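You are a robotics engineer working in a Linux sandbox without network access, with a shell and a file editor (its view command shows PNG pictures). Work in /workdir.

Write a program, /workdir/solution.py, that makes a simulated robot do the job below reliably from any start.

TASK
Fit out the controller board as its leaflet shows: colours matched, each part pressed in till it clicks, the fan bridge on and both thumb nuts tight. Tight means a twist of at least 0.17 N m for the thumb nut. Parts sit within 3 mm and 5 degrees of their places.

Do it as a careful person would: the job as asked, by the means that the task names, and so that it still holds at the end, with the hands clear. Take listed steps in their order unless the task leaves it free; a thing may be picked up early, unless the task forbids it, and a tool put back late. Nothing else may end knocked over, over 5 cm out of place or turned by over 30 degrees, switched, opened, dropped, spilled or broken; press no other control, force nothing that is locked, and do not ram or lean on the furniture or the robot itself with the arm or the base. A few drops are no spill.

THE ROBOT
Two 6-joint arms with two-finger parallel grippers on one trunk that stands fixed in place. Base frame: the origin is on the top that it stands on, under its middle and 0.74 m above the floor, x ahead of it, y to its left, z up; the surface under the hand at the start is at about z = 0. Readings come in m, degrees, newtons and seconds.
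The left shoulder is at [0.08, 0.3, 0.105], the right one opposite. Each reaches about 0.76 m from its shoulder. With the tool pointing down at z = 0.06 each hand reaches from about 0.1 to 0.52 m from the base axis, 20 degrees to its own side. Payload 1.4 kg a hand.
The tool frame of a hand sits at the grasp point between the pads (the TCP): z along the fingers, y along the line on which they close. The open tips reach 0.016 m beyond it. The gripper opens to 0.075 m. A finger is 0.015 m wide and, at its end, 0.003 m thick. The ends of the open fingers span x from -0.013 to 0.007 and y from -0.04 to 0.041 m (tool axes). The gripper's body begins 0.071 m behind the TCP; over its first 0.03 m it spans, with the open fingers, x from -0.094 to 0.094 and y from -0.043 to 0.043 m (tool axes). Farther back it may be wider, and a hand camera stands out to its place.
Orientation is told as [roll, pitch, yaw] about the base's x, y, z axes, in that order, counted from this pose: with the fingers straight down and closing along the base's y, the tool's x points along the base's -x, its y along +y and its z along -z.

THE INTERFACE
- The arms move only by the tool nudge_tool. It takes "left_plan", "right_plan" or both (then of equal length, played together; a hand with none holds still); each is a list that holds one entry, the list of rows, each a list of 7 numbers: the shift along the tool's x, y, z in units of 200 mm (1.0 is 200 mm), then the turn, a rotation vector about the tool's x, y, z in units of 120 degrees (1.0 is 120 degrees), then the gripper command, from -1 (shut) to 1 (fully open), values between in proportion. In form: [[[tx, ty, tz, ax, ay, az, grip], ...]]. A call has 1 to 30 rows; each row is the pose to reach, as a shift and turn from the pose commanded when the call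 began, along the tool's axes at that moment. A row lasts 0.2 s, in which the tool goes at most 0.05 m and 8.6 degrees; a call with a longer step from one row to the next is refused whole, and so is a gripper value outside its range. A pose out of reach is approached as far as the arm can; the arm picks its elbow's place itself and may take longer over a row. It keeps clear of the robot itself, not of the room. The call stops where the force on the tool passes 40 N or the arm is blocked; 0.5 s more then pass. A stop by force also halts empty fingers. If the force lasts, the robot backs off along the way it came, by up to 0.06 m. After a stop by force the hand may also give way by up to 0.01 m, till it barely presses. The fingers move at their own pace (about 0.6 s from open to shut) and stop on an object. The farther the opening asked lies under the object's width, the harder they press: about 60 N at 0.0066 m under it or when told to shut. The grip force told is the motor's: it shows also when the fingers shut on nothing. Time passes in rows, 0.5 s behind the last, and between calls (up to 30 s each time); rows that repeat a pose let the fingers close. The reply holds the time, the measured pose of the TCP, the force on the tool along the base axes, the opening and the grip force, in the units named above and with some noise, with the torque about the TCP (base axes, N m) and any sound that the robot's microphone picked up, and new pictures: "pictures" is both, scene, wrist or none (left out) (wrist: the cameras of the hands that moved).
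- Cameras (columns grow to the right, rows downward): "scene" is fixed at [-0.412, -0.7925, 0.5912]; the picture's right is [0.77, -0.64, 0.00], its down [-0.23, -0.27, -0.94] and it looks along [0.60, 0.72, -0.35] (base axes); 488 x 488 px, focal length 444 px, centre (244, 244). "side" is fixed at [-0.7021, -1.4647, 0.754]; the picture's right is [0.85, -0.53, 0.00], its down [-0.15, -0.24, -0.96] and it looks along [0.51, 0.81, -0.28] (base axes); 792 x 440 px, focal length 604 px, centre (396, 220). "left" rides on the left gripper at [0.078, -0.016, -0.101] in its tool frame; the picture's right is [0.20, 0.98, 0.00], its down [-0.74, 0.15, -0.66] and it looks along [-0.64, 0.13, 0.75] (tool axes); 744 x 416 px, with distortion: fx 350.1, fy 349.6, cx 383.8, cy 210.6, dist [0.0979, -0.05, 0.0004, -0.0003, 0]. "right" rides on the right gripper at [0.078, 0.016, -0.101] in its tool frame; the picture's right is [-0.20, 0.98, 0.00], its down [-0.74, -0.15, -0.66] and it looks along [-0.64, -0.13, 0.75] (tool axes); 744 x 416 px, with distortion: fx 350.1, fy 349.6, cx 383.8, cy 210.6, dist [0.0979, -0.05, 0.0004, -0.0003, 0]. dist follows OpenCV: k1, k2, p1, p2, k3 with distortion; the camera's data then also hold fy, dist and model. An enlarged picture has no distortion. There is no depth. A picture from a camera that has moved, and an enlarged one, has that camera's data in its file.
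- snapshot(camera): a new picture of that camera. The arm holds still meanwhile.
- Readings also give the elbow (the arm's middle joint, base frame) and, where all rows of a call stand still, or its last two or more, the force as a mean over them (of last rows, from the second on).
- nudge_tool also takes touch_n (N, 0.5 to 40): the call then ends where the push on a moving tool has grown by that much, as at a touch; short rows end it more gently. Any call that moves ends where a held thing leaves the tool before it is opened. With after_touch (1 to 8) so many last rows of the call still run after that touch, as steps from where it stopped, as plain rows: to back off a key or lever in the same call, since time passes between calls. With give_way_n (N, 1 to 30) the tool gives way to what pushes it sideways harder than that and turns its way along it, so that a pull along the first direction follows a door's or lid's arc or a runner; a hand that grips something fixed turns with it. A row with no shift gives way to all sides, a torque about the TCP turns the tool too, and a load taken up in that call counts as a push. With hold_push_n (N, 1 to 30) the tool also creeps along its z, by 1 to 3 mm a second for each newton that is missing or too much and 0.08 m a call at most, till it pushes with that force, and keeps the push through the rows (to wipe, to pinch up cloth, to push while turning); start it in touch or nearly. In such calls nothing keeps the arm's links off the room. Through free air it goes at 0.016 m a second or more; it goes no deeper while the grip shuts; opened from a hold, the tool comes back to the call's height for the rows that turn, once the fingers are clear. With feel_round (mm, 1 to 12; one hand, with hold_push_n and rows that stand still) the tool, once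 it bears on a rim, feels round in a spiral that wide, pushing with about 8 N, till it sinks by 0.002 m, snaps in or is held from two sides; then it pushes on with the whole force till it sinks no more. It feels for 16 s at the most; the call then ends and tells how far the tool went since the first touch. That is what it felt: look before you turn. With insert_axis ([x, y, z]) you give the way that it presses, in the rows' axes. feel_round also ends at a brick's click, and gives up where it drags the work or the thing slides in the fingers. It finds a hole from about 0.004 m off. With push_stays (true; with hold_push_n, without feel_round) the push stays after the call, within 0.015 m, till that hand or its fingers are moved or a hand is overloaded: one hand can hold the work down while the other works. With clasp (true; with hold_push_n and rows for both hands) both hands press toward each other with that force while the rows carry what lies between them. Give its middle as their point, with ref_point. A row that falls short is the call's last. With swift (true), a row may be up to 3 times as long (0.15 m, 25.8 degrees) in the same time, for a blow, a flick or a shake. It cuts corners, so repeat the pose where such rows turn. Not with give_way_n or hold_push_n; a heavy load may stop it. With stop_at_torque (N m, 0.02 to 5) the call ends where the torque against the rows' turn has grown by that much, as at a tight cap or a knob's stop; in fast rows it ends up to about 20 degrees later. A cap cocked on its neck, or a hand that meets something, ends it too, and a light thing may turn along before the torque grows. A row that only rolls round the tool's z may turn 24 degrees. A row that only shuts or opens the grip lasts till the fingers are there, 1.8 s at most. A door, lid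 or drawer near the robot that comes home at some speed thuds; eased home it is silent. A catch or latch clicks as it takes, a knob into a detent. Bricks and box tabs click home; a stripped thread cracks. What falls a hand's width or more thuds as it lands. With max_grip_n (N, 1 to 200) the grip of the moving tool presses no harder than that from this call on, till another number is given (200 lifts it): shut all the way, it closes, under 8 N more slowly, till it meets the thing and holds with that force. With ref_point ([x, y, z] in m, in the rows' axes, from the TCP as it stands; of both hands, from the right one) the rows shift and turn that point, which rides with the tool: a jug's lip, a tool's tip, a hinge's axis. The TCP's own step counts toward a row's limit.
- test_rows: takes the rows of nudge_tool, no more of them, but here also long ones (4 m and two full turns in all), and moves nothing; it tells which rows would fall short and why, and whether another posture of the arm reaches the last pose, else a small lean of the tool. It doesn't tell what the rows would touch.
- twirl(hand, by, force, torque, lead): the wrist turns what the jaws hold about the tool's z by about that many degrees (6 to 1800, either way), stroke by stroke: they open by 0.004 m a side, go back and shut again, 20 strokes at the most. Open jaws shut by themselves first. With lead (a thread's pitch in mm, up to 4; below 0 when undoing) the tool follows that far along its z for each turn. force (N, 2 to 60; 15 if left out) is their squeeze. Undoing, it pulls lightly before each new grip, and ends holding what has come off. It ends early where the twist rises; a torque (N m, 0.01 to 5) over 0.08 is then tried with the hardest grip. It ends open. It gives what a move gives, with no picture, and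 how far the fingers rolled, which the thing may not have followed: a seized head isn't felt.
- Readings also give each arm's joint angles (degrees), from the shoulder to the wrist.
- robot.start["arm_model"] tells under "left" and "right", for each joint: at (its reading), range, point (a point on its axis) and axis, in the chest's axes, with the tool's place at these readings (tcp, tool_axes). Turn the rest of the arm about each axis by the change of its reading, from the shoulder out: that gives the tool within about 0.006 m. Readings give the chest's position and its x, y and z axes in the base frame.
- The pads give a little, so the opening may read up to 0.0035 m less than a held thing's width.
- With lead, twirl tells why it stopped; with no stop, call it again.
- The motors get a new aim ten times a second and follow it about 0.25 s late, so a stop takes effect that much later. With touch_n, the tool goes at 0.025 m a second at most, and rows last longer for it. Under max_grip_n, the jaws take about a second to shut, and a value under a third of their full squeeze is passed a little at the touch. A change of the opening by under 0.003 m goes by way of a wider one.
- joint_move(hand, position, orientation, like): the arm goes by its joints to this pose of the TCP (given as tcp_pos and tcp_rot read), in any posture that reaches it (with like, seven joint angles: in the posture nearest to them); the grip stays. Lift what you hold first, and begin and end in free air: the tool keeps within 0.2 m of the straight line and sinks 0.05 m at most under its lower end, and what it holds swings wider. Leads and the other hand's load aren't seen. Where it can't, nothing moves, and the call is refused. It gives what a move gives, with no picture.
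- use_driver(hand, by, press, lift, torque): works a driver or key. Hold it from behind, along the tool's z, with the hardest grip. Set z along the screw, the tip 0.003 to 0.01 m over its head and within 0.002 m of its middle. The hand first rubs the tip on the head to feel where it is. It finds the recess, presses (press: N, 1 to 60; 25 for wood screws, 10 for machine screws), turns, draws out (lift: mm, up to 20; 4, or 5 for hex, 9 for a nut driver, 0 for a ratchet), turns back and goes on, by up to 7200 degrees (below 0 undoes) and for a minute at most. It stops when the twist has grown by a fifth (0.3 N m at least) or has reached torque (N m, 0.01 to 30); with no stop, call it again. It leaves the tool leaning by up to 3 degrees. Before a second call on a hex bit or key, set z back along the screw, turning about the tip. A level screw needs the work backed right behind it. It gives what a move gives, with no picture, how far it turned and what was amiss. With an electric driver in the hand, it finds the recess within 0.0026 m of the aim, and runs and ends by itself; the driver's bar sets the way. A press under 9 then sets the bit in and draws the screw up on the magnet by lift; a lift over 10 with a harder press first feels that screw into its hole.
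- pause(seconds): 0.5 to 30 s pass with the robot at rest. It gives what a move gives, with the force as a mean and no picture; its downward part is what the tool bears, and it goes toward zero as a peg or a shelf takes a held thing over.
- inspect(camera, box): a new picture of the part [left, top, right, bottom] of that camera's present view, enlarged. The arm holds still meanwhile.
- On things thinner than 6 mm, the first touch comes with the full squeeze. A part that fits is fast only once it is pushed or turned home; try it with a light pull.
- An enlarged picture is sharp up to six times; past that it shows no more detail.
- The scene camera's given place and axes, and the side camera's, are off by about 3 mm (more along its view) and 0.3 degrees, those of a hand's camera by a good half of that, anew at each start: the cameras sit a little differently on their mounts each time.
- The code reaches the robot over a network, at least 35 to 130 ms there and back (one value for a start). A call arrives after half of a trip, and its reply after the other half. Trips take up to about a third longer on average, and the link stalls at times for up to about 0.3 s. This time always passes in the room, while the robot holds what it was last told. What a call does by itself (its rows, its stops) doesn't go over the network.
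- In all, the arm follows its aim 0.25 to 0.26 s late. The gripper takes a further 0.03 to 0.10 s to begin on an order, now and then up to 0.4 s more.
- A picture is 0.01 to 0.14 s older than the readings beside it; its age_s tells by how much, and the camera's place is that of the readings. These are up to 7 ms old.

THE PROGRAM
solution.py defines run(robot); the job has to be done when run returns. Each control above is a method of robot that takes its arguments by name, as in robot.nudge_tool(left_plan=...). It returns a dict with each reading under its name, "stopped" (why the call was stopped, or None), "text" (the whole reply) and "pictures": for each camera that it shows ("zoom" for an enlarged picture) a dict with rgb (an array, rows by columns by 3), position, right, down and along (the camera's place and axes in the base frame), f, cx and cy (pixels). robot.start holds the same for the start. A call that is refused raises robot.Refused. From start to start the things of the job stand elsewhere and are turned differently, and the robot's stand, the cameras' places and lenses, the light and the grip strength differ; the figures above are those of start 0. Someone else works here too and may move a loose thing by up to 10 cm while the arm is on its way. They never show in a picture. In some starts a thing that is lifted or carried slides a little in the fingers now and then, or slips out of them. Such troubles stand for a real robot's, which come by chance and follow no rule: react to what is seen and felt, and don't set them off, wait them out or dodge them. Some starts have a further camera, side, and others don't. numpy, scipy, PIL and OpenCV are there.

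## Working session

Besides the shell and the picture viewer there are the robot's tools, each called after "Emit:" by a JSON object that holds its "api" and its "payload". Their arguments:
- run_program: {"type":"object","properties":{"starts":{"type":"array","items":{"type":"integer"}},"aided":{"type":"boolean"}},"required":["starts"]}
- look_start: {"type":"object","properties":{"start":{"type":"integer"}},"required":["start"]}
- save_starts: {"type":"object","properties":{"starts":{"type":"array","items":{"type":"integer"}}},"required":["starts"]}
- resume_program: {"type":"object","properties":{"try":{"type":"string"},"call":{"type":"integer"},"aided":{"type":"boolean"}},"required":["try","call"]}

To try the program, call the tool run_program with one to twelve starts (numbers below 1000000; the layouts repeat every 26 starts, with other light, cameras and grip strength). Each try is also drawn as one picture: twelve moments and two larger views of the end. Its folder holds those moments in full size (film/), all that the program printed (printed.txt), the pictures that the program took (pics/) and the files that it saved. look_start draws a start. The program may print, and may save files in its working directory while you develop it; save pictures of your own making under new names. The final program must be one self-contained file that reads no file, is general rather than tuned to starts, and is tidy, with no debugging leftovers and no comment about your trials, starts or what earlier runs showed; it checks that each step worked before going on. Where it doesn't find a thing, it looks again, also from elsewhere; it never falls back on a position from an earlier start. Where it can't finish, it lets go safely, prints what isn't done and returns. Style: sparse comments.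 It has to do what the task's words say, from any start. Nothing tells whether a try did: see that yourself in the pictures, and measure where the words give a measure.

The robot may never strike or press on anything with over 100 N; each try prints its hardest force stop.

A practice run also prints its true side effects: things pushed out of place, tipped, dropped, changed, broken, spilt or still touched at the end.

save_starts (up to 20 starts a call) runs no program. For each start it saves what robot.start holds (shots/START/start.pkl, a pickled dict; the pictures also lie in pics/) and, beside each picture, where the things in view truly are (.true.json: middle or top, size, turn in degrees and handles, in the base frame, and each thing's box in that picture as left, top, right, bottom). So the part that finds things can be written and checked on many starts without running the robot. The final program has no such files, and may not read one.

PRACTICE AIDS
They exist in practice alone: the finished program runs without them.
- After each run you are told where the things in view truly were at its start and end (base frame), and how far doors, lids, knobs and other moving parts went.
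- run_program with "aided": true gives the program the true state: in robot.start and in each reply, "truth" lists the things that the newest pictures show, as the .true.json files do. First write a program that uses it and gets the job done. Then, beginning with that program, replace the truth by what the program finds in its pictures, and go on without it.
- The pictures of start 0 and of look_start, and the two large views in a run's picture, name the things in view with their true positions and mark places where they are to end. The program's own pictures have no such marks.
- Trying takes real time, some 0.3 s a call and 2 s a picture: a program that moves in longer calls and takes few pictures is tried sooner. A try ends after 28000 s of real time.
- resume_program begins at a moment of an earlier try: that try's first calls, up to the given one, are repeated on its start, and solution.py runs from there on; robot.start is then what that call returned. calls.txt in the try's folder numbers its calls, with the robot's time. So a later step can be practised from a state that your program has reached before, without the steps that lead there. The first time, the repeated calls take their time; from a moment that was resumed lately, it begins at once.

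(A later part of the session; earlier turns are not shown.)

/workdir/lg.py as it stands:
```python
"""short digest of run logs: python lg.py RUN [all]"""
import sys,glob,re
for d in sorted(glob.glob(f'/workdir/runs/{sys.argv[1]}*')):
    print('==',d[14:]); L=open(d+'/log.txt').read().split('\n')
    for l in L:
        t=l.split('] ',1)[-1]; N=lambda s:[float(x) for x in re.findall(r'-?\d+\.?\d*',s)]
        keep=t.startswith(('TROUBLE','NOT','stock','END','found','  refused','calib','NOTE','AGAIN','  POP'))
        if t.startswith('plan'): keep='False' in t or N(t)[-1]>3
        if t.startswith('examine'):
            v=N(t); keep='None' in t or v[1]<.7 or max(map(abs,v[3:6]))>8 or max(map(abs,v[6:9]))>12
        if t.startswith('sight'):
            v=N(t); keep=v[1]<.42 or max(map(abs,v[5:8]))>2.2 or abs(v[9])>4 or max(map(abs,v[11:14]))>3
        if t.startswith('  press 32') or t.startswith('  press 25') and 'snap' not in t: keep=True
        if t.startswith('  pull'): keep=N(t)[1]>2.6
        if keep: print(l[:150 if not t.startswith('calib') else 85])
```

```bash
cd /workdir; wc -l src/*.py; cat src/k_job.py
```

```text
   238 src/a_geo.py
   125 src/b_models.py
   190 src/c_track.py
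    73 src/d_kin.py
   184 src/e_arm.py
   247 src/f_find.py
    70 src/g_calib.py
    93 src/h_map.py
   329 src/i_plan.py
   266 src/j_look.py
   418 src/k_job.py
  2233 total


# ---------------------------------------------------------------- fitting the parts

HELD = (0.0012, 0.0005, 0.0012, 0.01, 0.035, 0.015)
SLID = (0.0012, 0.0005, 0.003, 0.01, 0.12, 0.015)
SIGHT_BIAS = 0.0007
HOPS = np.array([[0, 0], [1.7, 0], [-1.7, 0], [0, 1.4], [0, -1.4]]) * MM
ARM_FLEX = 0.19 * MM
TIGHT = 0.31


class Hold:
    """A part in a hand, with its pose in the tool's frame."""

    def __init__(self, arm, part, grasp, pose):
        self.arm, self.part, self.grasp, self.pose, self.width = arm, part, grasp, pose, grasp.width

    @property
    def place(self):
        return self.arm.pose @ self.pose

    def kept(self):
        return self.arm.gap > self.width - 0.005

    def joints_for(self, place):
        joints = self.arm.joints_for(place @ inv(self.pose))
        if joints[2] < 23 * DEG or (joints < JOINT_RANGE[0]).any() or (joints > JOINT_RANGE[1]).any():
            raise Failed("its place is out of reach")
        return joints


class Job(Bench):
    def __init__(self, robot):
        super().__init__(robot)
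        self.hold, self.troubles = None, {}

    def choose(self, part, seat):
        """The cheapest next move for the part that keeps the robot clear of itself."""
        ground = self.ground(part)
        for _ in range(3):
            for move in ground.plan(self.arms, part.kind, part.pose, self.board @ seat.pose, part.banned):
                arm, tools = move.arm, shifted(np.array([move.source, move.target]) @ move.grasp.tool, -0.003 * X)
                self.call_up(arm)
                arm.opening = move.grasp.opening
                ends = zip(arm.joints_for(shifted(tools, Z * HOVER)), arm.joints_for(tools))
                if all(body_clearance(arm, joints[None], arm.opening) > ROOMY
                       or arm.allows(ground.route(arm, arm.joints, above, arm.opening) + [joints])
                       for above, joints in ends):
                    return move
                part.banned.add((arm, move.grasp.key))
                dev("  refused", arm.side, move.grasp.key, round(move.cost, 1))  #dev
        raise Failed("there is no way to grasp it")

    def approach(self, part, seat):
        """Hovers over the part until its place and the plan for it hold; gives the move."""
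        sure = part.perched or part.merit > 0.6 and upright(part.pose)
        present = sure or self.examine(self.overlook(part.middle, (0.08, 0.13, 0.18)), part)
        for _ in range(4):
            if not present:
                self.parts.remove(part)
                self.search(part.kind, part.pose)
                raise Failed("it is not where it was")
            move = self.choose(part, seat)
            dev("plan", part.kind.name, move.arm.side, move.grasp.key, "final", move.final, "cost", round(move.cost, 1))  #dev
            arm, part.pose = move.arm, move.source
            with self.trying(part, move):
                self.travel(arm, self.above(part, move))
            present = self.examine(arm, part, follow=not upright(part.pose))
            change = step_between(move.source, part.pose)
            near = present and np.linalg.norm(change[:3]) < 0.006 and np.linalg.norm(change[3:]) < 12 * DEG
            if near and self.ground(part).costs(arm, part.pose @ move.grasp.tool, arm.opening) < move.cost + 3:
                return move
        raise Failed("its place stays unclear")

    @staticmethod
    def above(part, move):
        tool = part.pose @ move.grasp.tool
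        return move.arm.joints_for(shifted(tool, Z * headroom(part.kind, part.pose, tool)), 10 * DEG)

    @contextlib.contextmanager
    def trying(self, part, move):
        """Rules a grasp out if it goes wrong."""
        try:
            yield
        except (Failed, Halted):
            part.banned.add((move.arm, move.grasp.key))
            raise

    def pick(self, part, move):
        arm, grasp = move.arm, move.grasp
        tool, above = part.pose @ grasp.tool, self.above(part, move)
        with self.trying(part, move):
            miss = arm.home_in([above] + arm.line(arm.pose_at(above), shifted(tool, Z * 0.003)), arm.joints_for(tool))
            if np.linalg.norm((miss + 0.7 * MM * Z) * [0.85, 0.85, 1]) > 0.0037:
                raise Failed("the fingers met something")
            arm.grip(0)
            dev("picked", miss / MM, "gap", arm.gap, "w", grasp.width)  #dev
            if not grasp.width - 0.004 < arm.gap < grasp.opening - SLACK + 0.002:
                raise Failed("the grasp missed")
        shift = (arm.pose[:3, 3] - tool[:3, 3]) @ tool[:3, :3] * [1, 0, 1]
        if grasp.key.skew and arm.gap + MM < (grasp.width + grasp.opening - SLACK) / 2:
            grasp = pinch_on(part.kind, *grasp.key._replace(skew=0)[1:])
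        self.hold = Hold(arm, part, grasp, shifted(inv(grasp.tool), -shift))
        arm.play(arm.line(tool, shifted(tool, Z * HOVER)))

    def release(self):
        """Lets go where the hand is and draws it up."""
        arm, hold, self.hold = self.working, self.hold, None
        lift = headroom(hold.part.kind, hold.place, arm.pose) if hold else 1.5 * HOVER
        if arm.opening == 0:
            arm.play([arm.joints], pace=0.05)
            arm.grip(min(arm.gap + 0.008, WIDE_OPEN))
        with contextlib.suppress(Halted):
            arm.play(arm.line(arm.pose, shifted(arm.pose, Z * lift)))

    def carry(self, place):
        hold = self.hold
        self.travel(hold.arm, hold.joints_for(place), hold)
        if not hold.kept():
            raise Failed("it slipped out")

    def sight(self):
        """Corrects the held part's pose by a picture; gives the board's pose as that picture shows it."""
        hold = self.hold
        arm, kind = hold.arm, hold.part.kind
        middle = apply(hold.place, kind.shape.centre * [1, 1, 0.5])
        shot = arm.snapshot() if kind is BRIDGE else arm.zoom(middle, kind.shape.radius + 0.016)
        view, tool, gripper = shot.view(), shot.tool(), shot.gripper(hold.width)

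        others, guess, pivot = gripper + self.bodies(hold.part), tool @ hold.pose, apply(tool, [0, 0, 0.01])
        axes = lever(guess[:3, 3] - pivot) @ np.kron(np.eye(2), tool[:3, :3])
        fit = Fit([view], kind.shape, guess, HELD, others, SPANS, axes)
        if fit.quality < 0.55:
            slides = [stepped(guess, axes @ [0, 0, slide * MM, 0, turn * DEG, 0])
                      for turn in (-14, 0, 14) for slide in (0, 4, 8)]
            rival = max((Fit([view], kind.shape, guess, SLID, others, SPANS, axes, start) for start in slides),
                        key=lambda fit: fit.quality)
            dev("  rival", round(fit.quality, 2), round(rival.quality, 2))  #dev
            fit = rival if rival.quality > 1.5 * fit.quality + 0.05 else fit
        host = Fit([view], self.assembly, self.board, NUDGED, gripper + [(kind.shape, fit.pose)], SPANS)
        dev_sight(self, shot, view, tool, hold.pose, fit, host)  #dev
        hold.pose = inv(tool) @ fit.pose
        return shifted(host.pose, SIGHT_BIAS * unit(middle - view.pose[:3, 3])) if host.count > 40 else self.board

    def set_down(self, place):
        hold = self.hold
        plain = upright(hold.part.pose) and not hold.grasp.key.skew
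        self.carry(shifted(place, Z * 0.008))
        if not hold.grasp.key.skew:
            self.sight()
        joints = hold.joints_for(place)
        hold.arm.play(hold.arm.settling(joints, 0.5) + [hold.arm.pushing(joints, -2 * Z)] * 2)
        rest = place @ inv(hold.grasp.landing) @ hold.grasp.rest
        self.parts[self.parts.index(hold.part)] = Part(hold.part.kind, rest, hold.part.merit * plain)
        self.release()

    def put_back(self):
        """Sets the held part down on the nearest clear spot."""
        hold = self.hold
        ground, kind = self.ground(hold.part), hold.part.kind
        spots, detours = ground.clearings(kind, hold.place, hold.place, 24)
        places = spots @ hold.grasp.landing
        costs = ground.landing_costs(hold.arm, kind, places, inv(hold.pose), hold.grasp.opening) + detours
        self.set_down(places.reshape(-1, 4, 4)[costs.argmin()] if np.isfinite(costs).any() else hold.part.pose)

    def enter(self, place, depth, attempt):
        """Lowers the held part into its place with a small circling."""
        hold = self.hold
        swing = (2.0 if attempt else 1.5) * MM
        twist = 0.7 * MM * min(attempt, 2) / max(hold.part.kind.shape.radius, 0.04)
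        heights = np.r_[np.linspace(depth + 1.5 * MM, depth - 2.5 * MM, 12), np.linspace(depth - 3.5 * MM, -2 * MM, 4)]
        shares = np.r_[np.ones(12), np.linspace(1, 0, 4)]
        steps = [share * np.array([swing * np.cos(2.4 * k), swing * np.sin(2.4 * k), 0, 0, 0, twist * np.sin(k)])
                 + [0, 0, height, 0, 0, 0] for k, (height, share) in enumerate(zip(heights, shares))]
        hold.arm.play(hold.arm.settling(hold.joints_for(shifted(place, Z * (depth + 2.5 * MM))))[:-1]
                      + [hold.joints_for(stepped(place, step)) for step in steps])
        dev("entered", step_between(place, hold.place) / POSE_UNITS, hold.arm.reply[hold.arm.side + "_ft_force"], "snap" in hold.arm.reply["text"])  #dev

    def press(self, place, depth, clicks):
        """Pushes the held part down, harder and harder while it is in its socket; tells whether it clicked."""
        arm = self.hold.arm
        joints = arm.joints
        with contextlib.suppress(Halted):
            for force in (9, 19, 25, 32):
                if arm.clicks > clicks:
                    break
                arm.play([arm.pushing(joints, -Z * force)] * 2)
                dev("  press", force, step_between(place, self.hold.place)[:3] / MM, arm.reply[arm.side + "_ft_force"], [l for l in arm.reply["text"].split("\n") if "heard" in l])  #dev
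                off = (self.hold.place - place)[:3, 3]
                if force < 15 and np.linalg.norm(off[:2]) > 5 * MM or off[2] > depth - (force - 3) * ARM_FLEX:
                    break
        return arm.clicks > clicks

    def lies_home(self, seat, turn):
        """Tells by a picture whether the held part is down all over."""
        arm = self.hold.arm
        arm.play([arm.pushing(arm.joints, -2 * Z)] * 2)
        place, corners = self.sight() @ seat.pose @ turn, seat.kind.shape.corners
        dev("  home", step_between(place, self.hold.place) / POSE_UNITS)  #dev
        return np.abs(apply(self.hold.place, corners) - apply(place, corners)).max() < 0.0038

    def roll(self, tool, middle):
        """Joint angles along the free clockwise roll of the tool round the upright line through the middle."""
        hold = self.hold
        turns = np.array([frame(rot(Z * turn * DEG)) for turn in range(240, -241, -5)])
        tools = shifted(turns @ shifted(tool, -middle), middle)
        free = np.flatnonzero(self.ground(hold.part).costs(hold.arm, tools, hold.width + SLACK, 0.002) < 6)
        if not len(free):
            raise Failed("there is no room to turn it")
        runs = np.split(free, np.flatnonzero(np.diff(free) > 1) + 1)
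        return list(hold.arm.joints_for(tools[min(runs, key=lambda run: np.abs(run - 48).min())]))

    def catch_thread(self):
        """Gives the held nut its first turn under a light push; tells by a light pull whether it holds."""
        arm = self.hold.arm
        arm.play([arm.pushing(arm.joints, -4 * Z)] * 2)
        roll = self.roll(arm.pose, self.hold.place[:3, 3])
        stroke = [arm.joints] + [joints for joints in roll if joints[5] > arm.joints[5]]
        arm.play([arm.pushing(joints, -3 * Z) for joints in stroke[:25]])
        low, joints = arm.pose[2, 3], arm.joints
        arm.play([arm.pushing(joints, 5.5 * Z)] * 3)
        dev("  pull", len(stroke), (arm.pose[2, 3] - low) / MM)  #dev
        caught = arm.pose[2, 3] - low < 0.0033
        if caught:
            arm.play([joints])
        return caught

    def tighten(self):
        """Runs the nut down stroke by stroke, then twists it until the wrist feels it tight."""
        arm, width = self.hold.arm, self.hold.width
        middle = np.r_[self.hold.place[:2, 3], self.board[2, 3] + (STANDOFF + 2.4 + 6.5 + 16) * MM]
        tool = frame(rot(Z * (yaw_of(arm.pose) + np.pi)) @ DOWN, middle) @ frame(place=0.002 * X)
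        stroke, idle, snug, firm = self.roll(tool, middle), [0.08], 0, 0
        for _ in range(830 // max(len(stroke) - 1, 6)):
            arm.play([arm.joints])
            arm.grip(width + 0.008)
            arm.home_in([joints for joints in stroke[:0:-3] if joints[5] < arm.joints[5]], stroke[0])
            arm.grip(0)
            if not self.hold.kept():
                raise Failed("the nut is gone")
            ahead = stroke[1:]
            while ahead:
                rows, ahead = (ahead[:1] * 3, ahead[1:]) if snug else (ahead[:24], ahead[24:])
                try:
                    arm.play(rows, **({} if snug else {"stop_at_torque": 0.22}))
                except Halted:
                    snug = 8
                    dev("  stop", arm.reply["stopped"][:60], (arm.pose[:3, 3] - middle) / MM)  #dev
                    break
                dev("  twist", len(rows), arm.twist, np.median(idle), (arm.pose[:3, 3] - middle) / MM)  #dev
                twist = arm.twist - np.median(idle)
                firm = firm + 1 if twist > 0.7 * TIGHT else 0
                if twist > TIGHT or firm > 2:
                    return
                if twist > 0.1:
                    snug = 3
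                else:
                    snug = max(snug - 1, 0)
                    idle.append(arm.twist)
        raise Failed("the nut does not get tight")

    def insert(self, seat, target):
        hold, turn = self.hold, inv(self.board @ seat.pose) @ target
        dev_drop(self, seat, target)  #dev
        for attempt, hop in enumerate(HOPS):
            self.carry(shifted(target, Z * (seat.depth + (0.018 if seat.kind in HEAT_SINKS else 0.005))))
            across = unit(hold.arm.pose[:3, 1] * [1, 1, 0])
            place = shifted(self.sight() @ seat.pose @ turn, hop @ [cross(across, Z), across])
            clicks = hold.arm.clicks
            self.enter(place, seat.depth, attempt)
            if seat.kind is NUT:
                done = self.catch_thread()
            elif seat.kind is BRIDGE:
                done = self.lies_home(seat, turn)
            else:
                done = self.press(place, seat.depth, clicks)
            if not hold.kept():
                raise Failed("it slipped out")
            if done:
                break
            hold.arm.play(hold.arm.line(hold.arm.pose, shifted(hold.arm.pose, Z * (seat.depth + 0.004))))
        else:
            raise Failed("it does not go in")
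        try:
            if seat.kind is NUT:
                self.tighten()
        finally:
            self.parts.remove(hold.part)
            self.filled[seat] = seat.pose @ turn
            self.reassemble()
            self.release()

    def reach_over(self, grasps, place):
        """Brings a hand over the best of these grasps on a fitted part; gives the arm and the tool's pose."""
        tools = place @ np.array([grasp.tool for grasp in grasps])
        openings = np.array([grasp.opening for grasp in grasps])
        ground, options = self.ground(), []
        for arm in self.arms:
            efforts = 0.1 * np.abs(arm.joints_for(tools) - arm.joints).max(1) + (arm is not self.working)
            costs = ground.costs(arm, shifted(tools, 0.002 * Z), openings) + efforts
            options += [(cost + grasp.cost, arm, grasp) for cost, grasp in zip(costs, grasps)]
        cost, arm, grasp = min(options, key=lambda option: option[0])
        if cost > 10:
            raise Failed("there is no room to press it")
        self.call_up(arm)
        arm.opening, tool = grasp.opening, place @ grasp.tool
        self.travel(arm, arm.joints_for(shifted(tool, Z * 1.4 * HOVER), 10 * DEG), settle=False)
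        return arm, tool

    def press_again(self, seat):
        """Presses on a fitted part, gripping its sides if another covers it; tells whether it clicked."""
        covered = any(other.needs is seat for other in self.filled)
        arm, tool = self.reach_over(upright_grasps(seat.kind) if covered else pokes(seat.kind), self.board @ seat.pose)
        clicks = arm.clicks
        try:
            arm.home_in(arm.line(shifted(tool, Z * 1.4 * HOVER), shifted(tool, Z * 0.003)), arm.joints_for(tool))
            if covered:
                arm.grip(0)
            joints = arm.joints
            for force in (8,) if seat.kind in HEAT_SINKS else (8, 15, 23):
                if arm.clicks == clicks:
                    arm.play([arm.pushing(joints, -Z * force)] * 2)
            dev("AGAIN", seat.kind.name, arm.side, arm.clicks > clicks)  #dev
        finally:
            self.release()
        return arm.clicks > clicks

    def secure(self):
        """Presses home again what may have come loose where a catch let go; tells whether all then stayed quiet."""
        for _ in range(6):
            pops = {tuple((pop.spot[:2] / 0.03).round()): pop for arm in self.arms for pop in arm.pops}
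            for arm in self.arms:
                arm.pops.clear()
            if pops:
                self.check_seats()
            for spot, explained in pops.values():
                distances = {seat: np.linalg.norm((apply(self.board, seat.pose[:3, 3]) - spot)[:2])
                             for seat in PART_SEATS if seat in self.filled}
                for seat in sorted(distances, key=lambda seat: distances[seat] > 0.016):
                    if distances[seat] < (0.016 if explained else 0.055):
                        with contextlib.suppress(Failed, Halted):
                            explained |= self.press_again(seat)
        return not any(arm.pops for arm in self.arms)

    def recover(self):
        """Leaves the hand empty and clear; sets down a part that hangs by its top, and finds one that fell."""
        hold = self.hold
        if hold and not hold.kept() and hold.arm.gap > NARROW:
            hold.width, hold.pose = hold.arm.gap, shifted(hold.pose, 0.008 * Z)
        for _ in range(2):
            if self.hold and self.hold.kept():
                with contextlib.suppress(Failed, Halted):
                    self.put_back()
        lost = self.hold and (self.hold.part.kind, self.hold.place)
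        if lost:
            self.parts.remove(self.hold.part)
        if self.working and (lost or self.working.pose[2, 3] < 0.07):
            with contextlib.suppress(Halted):
                self.release()
        if lost:
            self.search(*lost)

    def fill(self, seat):
        """Gets a part into the seat; gives None, or why that did not work."""
        if seat.needs not in (None, *self.filled):
            return f"the {seat.needs.kind.name} is missing"
        sweeps, trouble = 0, "it was not found"
        for _ in range(10):
            loose = [part for part in self.parts if part.kind is seat.kind]
            try:
                if loose:
                    part = min(loose, key=lambda part: (len(part.banned), part.middle @ self.board[:3, 0]))
                    move = self.approach(part, seat)
                    self.pick(part, move)
                    if move.final:
                        return self.insert(seat, move.target)
                    self.set_down(move.target)
                elif sweeps < 2:
                    sweeps += 1
                    if sweeps == 1 or not self.search_board(seat.kind):
                        self.take_stock(self.sweep(), 0.45 * sweeps)
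            except (Failed, Halted) as error:
                dev("TROUBLE", seat.kind.name, repr(error))  #dev
                trouble = str(error)
                self.recover()
                if seat in self.filled:
                    break
        return trouble

    def fill_all(self, seats):
        """Fills the seats in their order, coming back to those that are left empty or that a part has left."""
        tries = dict.fromkeys(seats, 0)
        while waiting := [seat for seat in seats if seat not in self.filled and tries[seat] < 4]:
            seat = min(waiting, key=lambda seat: tries[seat] > 1)
            dev_checkpoint(self, SEATS.index(seat))  #dev
            self.troubles[seat] = self.fill(seat)
            tries[seat] += 2 if self.troubles[seat] else 1
            if not self.secure():
                self.troubles[seat] = "it or a neighbour keeps springing out of its catch"
            if waiting == [seat] and seat in PART_SEATS:
                self.check_seats()


def run(robot):
    job = Job(robot)
    try:
        job.prepare()
    except (Failed, Halted) as error:
        print(f"Nothing is fitted: {error}.")
        return
    job.fill_all(PART_SEATS)
    job.fill_all(TOP_SEATS)
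    for seat, trouble in job.troubles.items():
        if trouble or seat not in job.filled:
            print(f"Not done: {seat.kind.name} ({trouble or 'it came out of its seat'}).")
    with contextlib.suppress(Halted):
        job.park()
```

```bash
cd /workdir; cat src/j_look.py; python lg.py 041 > /tmp/041.txt; grep -v refused /tmp/041.txt | grep -E "==|calib|stock|TROUBLE|NOTE|END|strays|seat" | cut -c1-130 | sed -n '60,200p' | uniq -f3 
```

```text
# ---------------------------------------------------------------- keeping track of the bench

PARKED = (-40, -10, 90, 85, 90, 0)
SURVEY = ([(turn, 0, 90, 85, 130, -100) for turn in (-20, 15, 50, 80)]
          + [(turn, 0, 90, 85, 50, 100) for turn in (30, 0, -30, -60)])
NUDGED = (0.003, 0.003, 0.0015, 0.004, 0.004, 0.01)
LATCHED = (0.0005, 0.0005, 0.0005, 0.02, 0.02, 0.02)


class Seat:
    """A place on the board for a kind of part, and how deep its socket is, given in mm."""

    def __init__(self, kind, x, y, z=0.0, depth=RIM, needs=None):
        self.kind, self.pose, self.depth, self.needs = kind, frame(place=np.array([x, y, z]) * MM), depth * MM, needs


DRIVER_SEATS = [Seat(kind, x, 44) for kind, x in zip(DRIVERS, COLUMNS)]
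PART_SEATS = [
    *DRIVER_SEATS,
    *(Seat(kind, x, 49, 17.9, 3.9, below) for kind, x, below in zip(HEAT_SINKS, COLUMNS, DRIVER_SEATS)),
    *(Seat(TERMINAL, x, -52) for x in COLUMNS),
    Seat(RELAY, -4, -8), Seat(PROCESSOR, -66, -8),
    *(Seat(kind, x, -8) for kind, x in zip(FUSES, FUSE_COLUMNS)),
]
BRIDGE_SEAT = Seat(BRIDGE, 0, 44, STANDOFF, STUD)
TOP_SEATS = [BRIDGE_SEAT, *(Seat(NUT, x, y, STANDOFF + STUD - 2.3, 2.3, BRIDGE_SEAT) for x, y in STUD_PLACES)]


class Failed(Exception):
    """A step did not work out."""


class Part:
    """A loose part, on the table or perched on the board, with the grasps that have failed on it there."""

    def __init__(self, kind, pose, merit=0.0, perched=False):
        self.kind, self.pose, self.merit, self.perched = kind, pose, merit, perched
        self.banned = set()

    @property
    def middle(self):
        return apply(self.pose, self.kind.shape.centre)


class Bench:
    """Knows where the board, the parts and everything else stand, and moves the arms among them."""

    def __init__(self, robot):
        self.arms = [Arm(robot, side) for side in ("left", "right")]
        self.parts, self.filled, self.refuted, self.assembly = [], {}, [], BOARD.shape
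        self.clutter = np.zeros(MAP.shape[:2], np.float32)
        self.calibration = self.working = None

    @property
    def board(self):
        return self.calibration.board

    def bodies(self, without=None):
        return ([(self.assembly, self.board)] + [(ARM_FOOT, arm.foot) for arm in self.arms]
                + [(part.kind.shape, part.pose) for part in self.parts if part is not without])

    def ground(self, without=None):
        return Ground(self.clutter, self.bodies(without))

    def fitted(self, without=None):
        return [(seat.kind.shape, self.board @ pose) for seat, pose in self.filled.items() if seat is not without]

    def reassemble(self):
        """Counts the fitted parts as one with the board."""
        pieces = [piece.placed(pose) for seat, pose in self.filled.items() for piece in seat.kind.shape.pieces]
        self.assembly = Shape(BOARD.shape.pieces + pieces, 2.0)

    def call_up(self, arm):
        """Parks the other arm, so that this one can work."""
        if self.working is not arm:
            self.park()
        self.working = arm

    def travel(self, arm, joints, hold=None, settle=True):
        """Moves over everything to these joint angles."""
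        self.call_up(arm)
        load = apply(hold.pose, hold.part.kind.shape.skin(6)) if hold else np.zeros((0, 3))
        route = self.ground(hold and hold.part).route(arm, arm.joints, joints, max(arm.gap, arm.opening), load)
        try:
            arm.play(route + (arm.settling(joints) if settle else [joints]), pace=0.04 if hold else 0.048)
        except Halted:
            if not hold or hold.kept():
                passed = route[:np.abs(np.array(route) - arm.joints).max(1).argmin()]
                with contextlib.suppress(Halted):
                    arm.play(passed[:-5:-1])
            raise

    def park(self):
        if self.working:
            self.travel(self.working, self.working.posture(PARKED), settle=False)
            self.working.adrift, self.working = True, None

    def sweep(self):
        """Pictures of the whole table from high above."""
        self.park()
        shots = []
        for arm in self.arms:
            arm.opening = NARROW
            for posture in SURVEY:
                with contextlib.suppress(Halted):
                    arm.play([arm.posture(posture)] * 2, pace=0.048)
                    shots.append(arm.snapshot())
            arm.play([arm.posture(PARKED)], pace=0.048)
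            arm.adrift = True
        return shots

    def look_at_board(self, arm, count):
        """Pictures of the board from postures as unlike each other as can be."""
        options, _ = self.ground().outlooks(arm, self.board[:3, 3], (0.13, 0.2, 0.3))
        options = options[arm.pose_at(options)[:, 2, 3] > 0.12]
        chosen, shots = [arm.posture(posture) for posture in SURVEY], []
        for _ in range(count if len(options) else 0):
            unlikeness = np.linalg.norm((options[:, None] - chosen) * [1, 2, 2, 1, 1, 0.5], axis=2).min(1)
            chosen.append(options[unlikeness.argmax()])
        for joints in sorted(chosen[len(SURVEY):], key=lambda joints: joints[5]):
            with contextlib.suppress(Halted):
                self.travel(arm, joints, settle=False)
                shots.append(arm.snapshot())
        return shots

    def take_stock(self, shots, trusted=0.0):
        """Finds the loose parts, but for those known with this merit, and whatever else stands on the table."""
        views = [shot.view() for shot in shots]
        wanted = [seat.kind for seat in PART_SEATS + TOP_SEATS if seat not in self.filled]
        self.parts = [part for part in self.parts if part.merit > trusted or part.perched]
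        for part in self.parts:
            wanted.remove(part.kind)
        matches = survey_parts(views, wanted, self.board, self.bodies(), self.refuted)
        self.parts += [Part(match.kind, match.pose, match.merit) for match in matches]
        self.clutter = clutter_heights(views, self.bodies())
        dev("stock", [(p.kind.name, round(float(p.merit), 2), round(float(p.pose[2, 2]), 2)) for p in self.parts if p.merit < .6 or p.pose[2, 2] < .999], len(self.parts))  #dev

    def prepare(self):
        """Finds the board, calibrates the arms on it and takes stock."""
        for arm in self.arms:
            arm.play([np.r_[arm.joints[0], arm.posture(PARKED)[1:5], arm.joints[5]]])
        for _ in range(2):
            shots = self.sweep()
            for arm in self.arms:
                arm.gains = balance([shot for shot in shots if shot.arm is arm])
                arm.mount_error += measure_mount(arm.first_shot)
                arm.grip(0.02)
                arm.mount_error += measure_mount(arm.zoom(arm.pose[:3, 3], 0.03)) * Y
            board = locate_board(shots)
            if board is not None:
                break
        else:
            raise Failed("the board was not found")
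        self.calibration = Calibration(self.arms, board)
        self.calibration.take(shots)
        self.clutter = clutter_heights([shot.view() for shot in shots], self.bodies())
        closer = [shot for arm in self.arms for shot in self.look_at_board(arm, 5)]
        self.calibration.take(closer)
        self.calibration.take(shots + closer)
        dev_calibration(self)  #dev
        self.take_stock(shots + closer)

    def examine(self, arm, part, follow=False):
        """Places the part anew by an enlarged picture, following its edges if so told; tells whether it was there."""
        kind = part.kind
        shot = arm.snapshot() if kind is BRIDGE else arm.zoom(part.middle, kind.shape.radius + 0.012)
        view, others = shot.view(), shot.gripper() + self.bodies(part)
        if follow or part.perched:
            fit = Fit([view], kind.shape, part.pose, RESTING, others, SPANS)
            dev("follow", dev_show(view, [fit], "fo"), fit.quality, step_between(part.pose, fit.pose) / POSE_UNITS)  #dev
            if fit.quality > 0.7 or part.perched:
                part.pose = above_table(kind, fit.pose, view)
                return fit.quality > 0.3
        match = recognise([view], kind, part.middle, kind.rests[:1], others)
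        if not match or match.merit < 0.8 or not upright(part.pose):
            match = recognise([view], kind, part.middle, kind.rests, others, part.pose)
        dev_examine(shot, part, match, others)  #dev
        if not match or match.merit < 0.5:
            self.refuted.append((kind, part.middle))
            return False
        part.pose = min(match.pose @ kind.turns, key=lambda pose: angle_between(part.pose, pose))
        part.merit = match.merit
        return True

    def overlook(self, point, distances, earlier=()):
        """Brings a camera over the point, from another side than the earlier views; gives its arm."""
        ground, options = self.ground(), []
        for arm in self.arms:
            postures, costs = ground.outlooks(arm, point, distances)
            sights = unit((arm.pose_at(postures) @ arm.first_shot.mount)[:, :3, 3] - point)
            costs += 0.3 * np.abs(postures - arm.joints).max(1) + 0.5 * (arm is not self.working)
            costs += 10 * np.maximum(0.8 - sights[:, 2], 0)
            for view in earlier:
                costs += 6 * np.maximum(0.7 - np.linalg.norm(sights - unit(view.pose[:3, 3] - point), axis=1), 0)
            options += zip(costs, itertools.repeat(arm), postures)
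        if not options:
            raise Failed("there is no way to look at it")
        _, arm, joints = min(options, key=lambda option: option[0])
        arm.opening = NARROW
        self.travel(arm, joints, settle=False)
        return arm

    def board_views(self, point, radius, count):
        """Enlarged views of a ball on the board from several sides, each set right by the board's edges."""
        views = []
        for _ in range(count):
            with contextlib.suppress(Failed, Halted):
                shot = self.overlook(point, (0.02 + 2 * radius, 0.07 + 2 * radius), views).zoom(point, radius)
                view = shot.view()
                host = Fit([view], self.assembly, self.board, NUDGED, shot.gripper(), SPANS)
                view.pose = self.board @ inv(host.pose) @ view.pose
                view.shot, view.host = shot, (host.quality, host.count, step_between(self.board, host.pose) / POSE_UNITS)  #dev
                views.append(view)
        dev_views(self, views, point, radius)  #dev
        return views

    def overview(self):
        return [view for x in (-0.055, 0.055) for view in self.board_views(apply(self.board, X * x), 0.09, 2)]

    def search_table(self, kind, spot):
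        views = []
        for least in (0.55, 0.5, 0.45):
            with contextlib.suppress(Failed, Halted):
                views.append(self.overlook(spot * [1, 1, 0], (0.19, 0.25), views).snapshot().view())
                for match in survey_parts(views, [kind], self.board, self.bodies(), self.refuted):
                    dev("found again", match.middle / MM, match.merit, match.pose[2, 2])  #dev
                    if match.merit > least:
                        self.parts.append(Part(kind, match.pose, min(match.merit, 0.59)))
                        return

    def search_board(self, kind):
        """Looks for a part that lies loose on the board; tells whether there is one."""
        for spot in strays(self.overview(), kind, self.board, self.bodies()):
            views = self.board_views(spot, kind.shape.radius + 0.018, 3)
            match = views and recognise_perched(views, kind, spot, self.bodies())
            dev_perched(self, views, match, self.bodies())  #dev
            if match and match.merit > 0.45:
                self.parts.append(Part(kind, match.pose, match.merit, perched=True))
                return True
        return False

    def search(self, kind, pose):
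        """Looks for a part round the place where it was last."""
        middle = apply(pose, kind.shape.centre)
        outside = (np.abs(apply(inv(self.board), middle)) - BOARD.shape.corners.max(0))[:2].max()
        if outside > (0.005 if middle[2] < 0.02 else 0.05) or not self.search_board(kind):
            self.search_table(kind, middle)

    def check_seats(self):
        """Looks whether the fitted parts are all still in their seats, and searches for those that aren't."""
        def missing(seat, views):
            others = [(BOARD.shape, self.board)] + self.fitted(seat)
            fit = Fit(views, seat.kind.shape, self.board @ self.filled[seat], LATCHED, others, SPANS[2:])
            dev("  seat", seat.kind.name, len(views), round(fit.quality, 2), round(fit.sought))  #dev
            return fit.sought > 25 and fit.quality < 0.55

        views, strayed = self.overview(), []
        for seat in [seat for seat in PART_SEATS if seat in self.filled and missing(seat, views)]:
            middle = apply(self.board @ seat.pose, seat.kind.shape.centre)
            if missing(seat, self.board_views(middle, seat.kind.shape.radius + 0.018, 2)):
                strayed.append((seat.kind, self.board @ self.filled.pop(seat)))
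        self.reassemble()
        for kind, pose in strayed:
            self.search(kind, pose)
[244 552s 787] TROUBLE yellow driver module Failed('dropped on purpose')
[265 594s 843] NOTE perched 19 yellow driver module 0.85 0.9 [12.7 52.3 17.7] [-0.0, -0.01, 1.0]
[286 656s 892] NOTE dropped purple driver module [69.5 46.4 15.4] 0.0
[286 656s 892] TROUBLE purple driver module Failed('dropped on purpose')
[309 708s 959] NOTE perched 23 purple driver module 0.77 0.92 [69.2 44.2 12.1] [0.0, -0.0, 1.0]
[362 835s 1053] NOTE dropped yellow heat sink [48.5 59.6 28.3] 0.0001
[362 835s 1053] TROUBLE yellow heat sink Failed('dropped on purpose')
[384 881s 1105] NOTE perched 31 yellow heat sink 0.79 0.91 [49.2 61.3  8.2] [-0.0, -0.0, 1.0]
[447 1032s 1248] NOTE dropped terminal block [ 23.2 -49.3  18.5] 0.0
[447 1032s 1248] TROUBLE terminal block Failed('dropped on purpose')
[471 1083s 1298] NOTE perched 41 terminal block 0.94 0.77 [ 30.9 -91.3  -5.2] [0.01, 1.0, -0.0]
[616 1425s 1606] NOTE dropped yellow fuse [100.3 -49.5  23.2] 0.0002
[616 1425s 1606] TROUBLE yellow fuse Failed('dropped on purpose')
[636 1464s 1649] NOTE perched 61 yellow fuse 0.37 0.31 [ 88.6 -23.6  17.7] [-0.4, 0.9, 0.19]
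[646 1490s 1678] TROUBLE yellow fuse Failed('it is not where it was')
[753 1696s 1891] stock [('yellow fuse', 0.4, -0.0)] 4
[768 1741s 1937] TROUBLE yellow fuse Failed('it is not where it was')
[832 1853s 2060] stock [] 3
[853 1913s 2110] NOTE perched 71 yellow fuse 0.56 0.6 [ 83.3 -26.1  14.2] [0.0, 1.0, -0.0]
[1181 2760s 2868] END 20 fitted 455 MB 390 cpu s
== 041_start113
[79 141s 188] calib [7, 11] rms [0.61, 0.72, 0.67, 0.23, 0.24, 0.15] stand [-0.8  0. 
[79 141s 369] stock [('yellow fuse', 0.59, 1.0)] 20
[90 196s 414] NOTE dropped red driver module [-35.1  44.1  15.7] 0.0
[90 196s 414] TROUBLE red driver module Failed('dropped on purpose')
[115 251s 482] NOTE perched 2 red driver module 0.91 0.95 [-22.1  44.1  14. ] [-0.38, -0.01, 0.92]
[229 530s 720] NOTE dropped purple heat sink [72.1 48.5 37.6] 0.0
[229 530s 720] TROUBLE purple heat sink Failed('dropped on purpose')
[254 588s 785] NOTE perched 18 purple heat sink 0.37 0.26 [46.2 47.  17.7] [0.19, -0.98, -0.01]
[305 677s 864] stock [('yellow fuse', 0.59, 1.0)] 12
[329 748s 938] NOTE perched 19 purple heat sink 0.35 0.29 [47.5 46.8 21.8] [-0.24, 0.97, 0.04]
[373 821s 1014] stock [] 12
[379 861s 1040] TROUBLE terminal block Failed('it is not where it was')
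[404 915s 1090] NOTE dropped terminal block [-35.3 -49.   27.2] 0.0
[404 915s 1090] TROUBLE terminal block Failed('dropped on purpose')
[425 956s 1139] NOTE perched 24 terminal block 0.71 0.91 [-43.6 -48.1  15.5] [0.32, 0.01, 0.95]
[453 1035s 1204] NOTE dropped terminal block [  6.  -44.9  24.2] 0.0001
[453 1035s 1204] TROUBLE terminal block Failed('dropped on purpose')
[477 1092s 1255] NOTE perched 29 terminal block 0.81 0.93 [ 16.9 -30.1   9.8] [-0.0, -0.93, -0.36]
[547 1257s 1391] NOTE dropped relay [ -4.  -10.9  13.8] 0.0001
[547 1257s 1391] TROUBLE relay Failed('dropped on purpose')
[568 1298s 1444] NOTE perched 42 relay 0.86 0.86 [-3.9 16.  17.2] [-0.27, -0.95, 0.17]
[578 1331s 1471] TROUBLE relay Failed('the grasp missed')
[605 1387s 1527] NOTE perched 45 relay 0.83 0.85 [ 4.2 15.2 17.5] [-0.26, -0.97, 0.02]
[605 1387s 1527] TROUBLE relay Failed('it is not where it was')
[657 1512s 1644] NOTE dropped processor module [-76.5 -17.4  14.2] 0.0408
[657 1512s 1644] TROUBLE processor module Failed('dropped on purpose')
[781 1744s 1880] stock [] 3
[805 1818s 1959] NOTE perched 66 purple heat sink 0.39 0.3 [46.5 49.9 19.8] [-0.37, 0.38, -0.85]
[850 1892s 2036] stock [] 3
[903 2043s 2152] NOTE dropped thumb nut [-87.6  60.3  69.4] 0.0
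[903 2043s 2152] TROUBLE thumb nut Failed('dropped on purpose')
[924 2086s 2190] NOTE perched 73 thumb nut 0.12 0.11 [-8.7 28.5 48.2] [0.02, -0.27, 0.96]
[930 2101s 2208] NOTE perched 74 thumb nut 0.35 0.41 [-98.7  36.   34.4] [0.02, -0.04, 1.0]
[936 2118s 2224] NOTE perched 75 thumb nut 0.53 0.75 [101.7  37.6  31.4] [0.01, -0.31, 0.95]
[941 2138s 2243] TROUBLE thumb nut Failed('the fingers met something')
[1293 2927s 2935] END 18 fitted 595 MB 488 cpu s
== 041_start118
[80 140s 194] calib [9, 6] rms [0.89, 0.62, 0.86, 0.21, 0.26, 0.12] stand [-4.  -0.1 
[80 140s 385] stock [('terminal block', 0.77, 1.0)] 20
[92 200s 437] NOTE dropped red driver module [-69.4  44.2  22.4] 0.0001
[92 200s 437] TROUBLE red driver module Failed('dropped on purpose')
[112 239s 494] NOTE perched 2 red driver module 0.49 0.54 [-69.2  54.   12.2] [-0.0, 0.0, 1.0]
[115 261s 509] TROUBLE red driver module Failed('the fingers met something')
[220 499s 716] NOTE dropped purple driver module [76.5 62.2 29.7] 0.0
[220 499s 716] TROUBLE purple driver module Failed('dropped on purpose')
[240 544s 776] NOTE perched 20 purple driver module 0.79 0.72 [84.2 90.1  4.3] [-0.01, -0.94, 0.33]
[261 606s 837] TROUBLE purple driver module Failed('it is not where it was')
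[316 754s 984] TROUBLE purple driver module Failed('the fingers met something')
[385 923s 1132] NOTE dropped terminal block [ 34.4 -38.6  27.5] 0.0001
[385 923s 1132] TROUBLE terminal block Failed('dropped on purpose')
[405 964s 1180] NOTE perched 48 terminal block 0.72 0.76 [ 42.7 -45.8  11.2] [-0.42, 0.9, 0.1]
[467 1125s 1331] TROUBLE relay Failed('it is not where it was')
[559 1341s 1546] TROUBLE red driver module Failed('the fingers met something')
[584 1400s 1604] NOTE perched 77 red driver module 0.77 0.94 [-69.   44.   10.9] [0.0, -0.0, 1.0]
[584 1400s 1604] TROUBLE red driver module Failed('it is not where it was')
[892 2236s 2455] END 20 fitted 425 MB 301 cpu s
== 041_start121
[83 145s 213] calib [9, 10] rms [1.23, 1.32, 2.38, 0.45, 0.28, 0.13] stand [-4.9 -0. 
[83 145s 420] stock [('terminal block', 0.59, 1.0), ('fan bridge', 0.57, 1.0), ('yellow heat sink', 0.53, -0.0), ('thumb nut', 0.4
[330 745s 984] NOTE dropped processor module [-64.6 -11.4  30.7] 0.0
[330 745s 984] TROUBLE processor module Failed('dropped on purpose')
[352 794s 1034] NOTE perched 35 processor module 0.67 0.78 [-66.7  14.1  10.8] [0.01, 0.3, -0.96]
[477 1091s 1316] TROUBLE thumb nut Failed('it is not where it was')
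[651 1492s 1765] stock [('thumb nut', 0.52, 1.0)] 1
[664 1531s 1806] NOTE dropped thumb nut [98.9 42.4 69.6] 0.0
[664 1531s 1806] TROUBLE thumb nut Failed('dropped on purpose')
[682 1574s 1849] NOTE perched 64 thumb nut 0.14 0.1 [ 8.5 35.2 45.6] [0.12, -0.5, 0.86]
[689 1594s 1865] NOTE perched 65 thumb nut 0.22 0.0 [89.7 41.  33.2] [0.02, 0.01, -1.0]
[695 1610s 1880] NOTE perched 66 thumb nut 0.58 0.36 [124.7   0.  -16.1] [-0.01, 0.01, 1.0]
[695 1610s 1887] TROUBLE thumb nut Failed('there is no way to grasp it')
```

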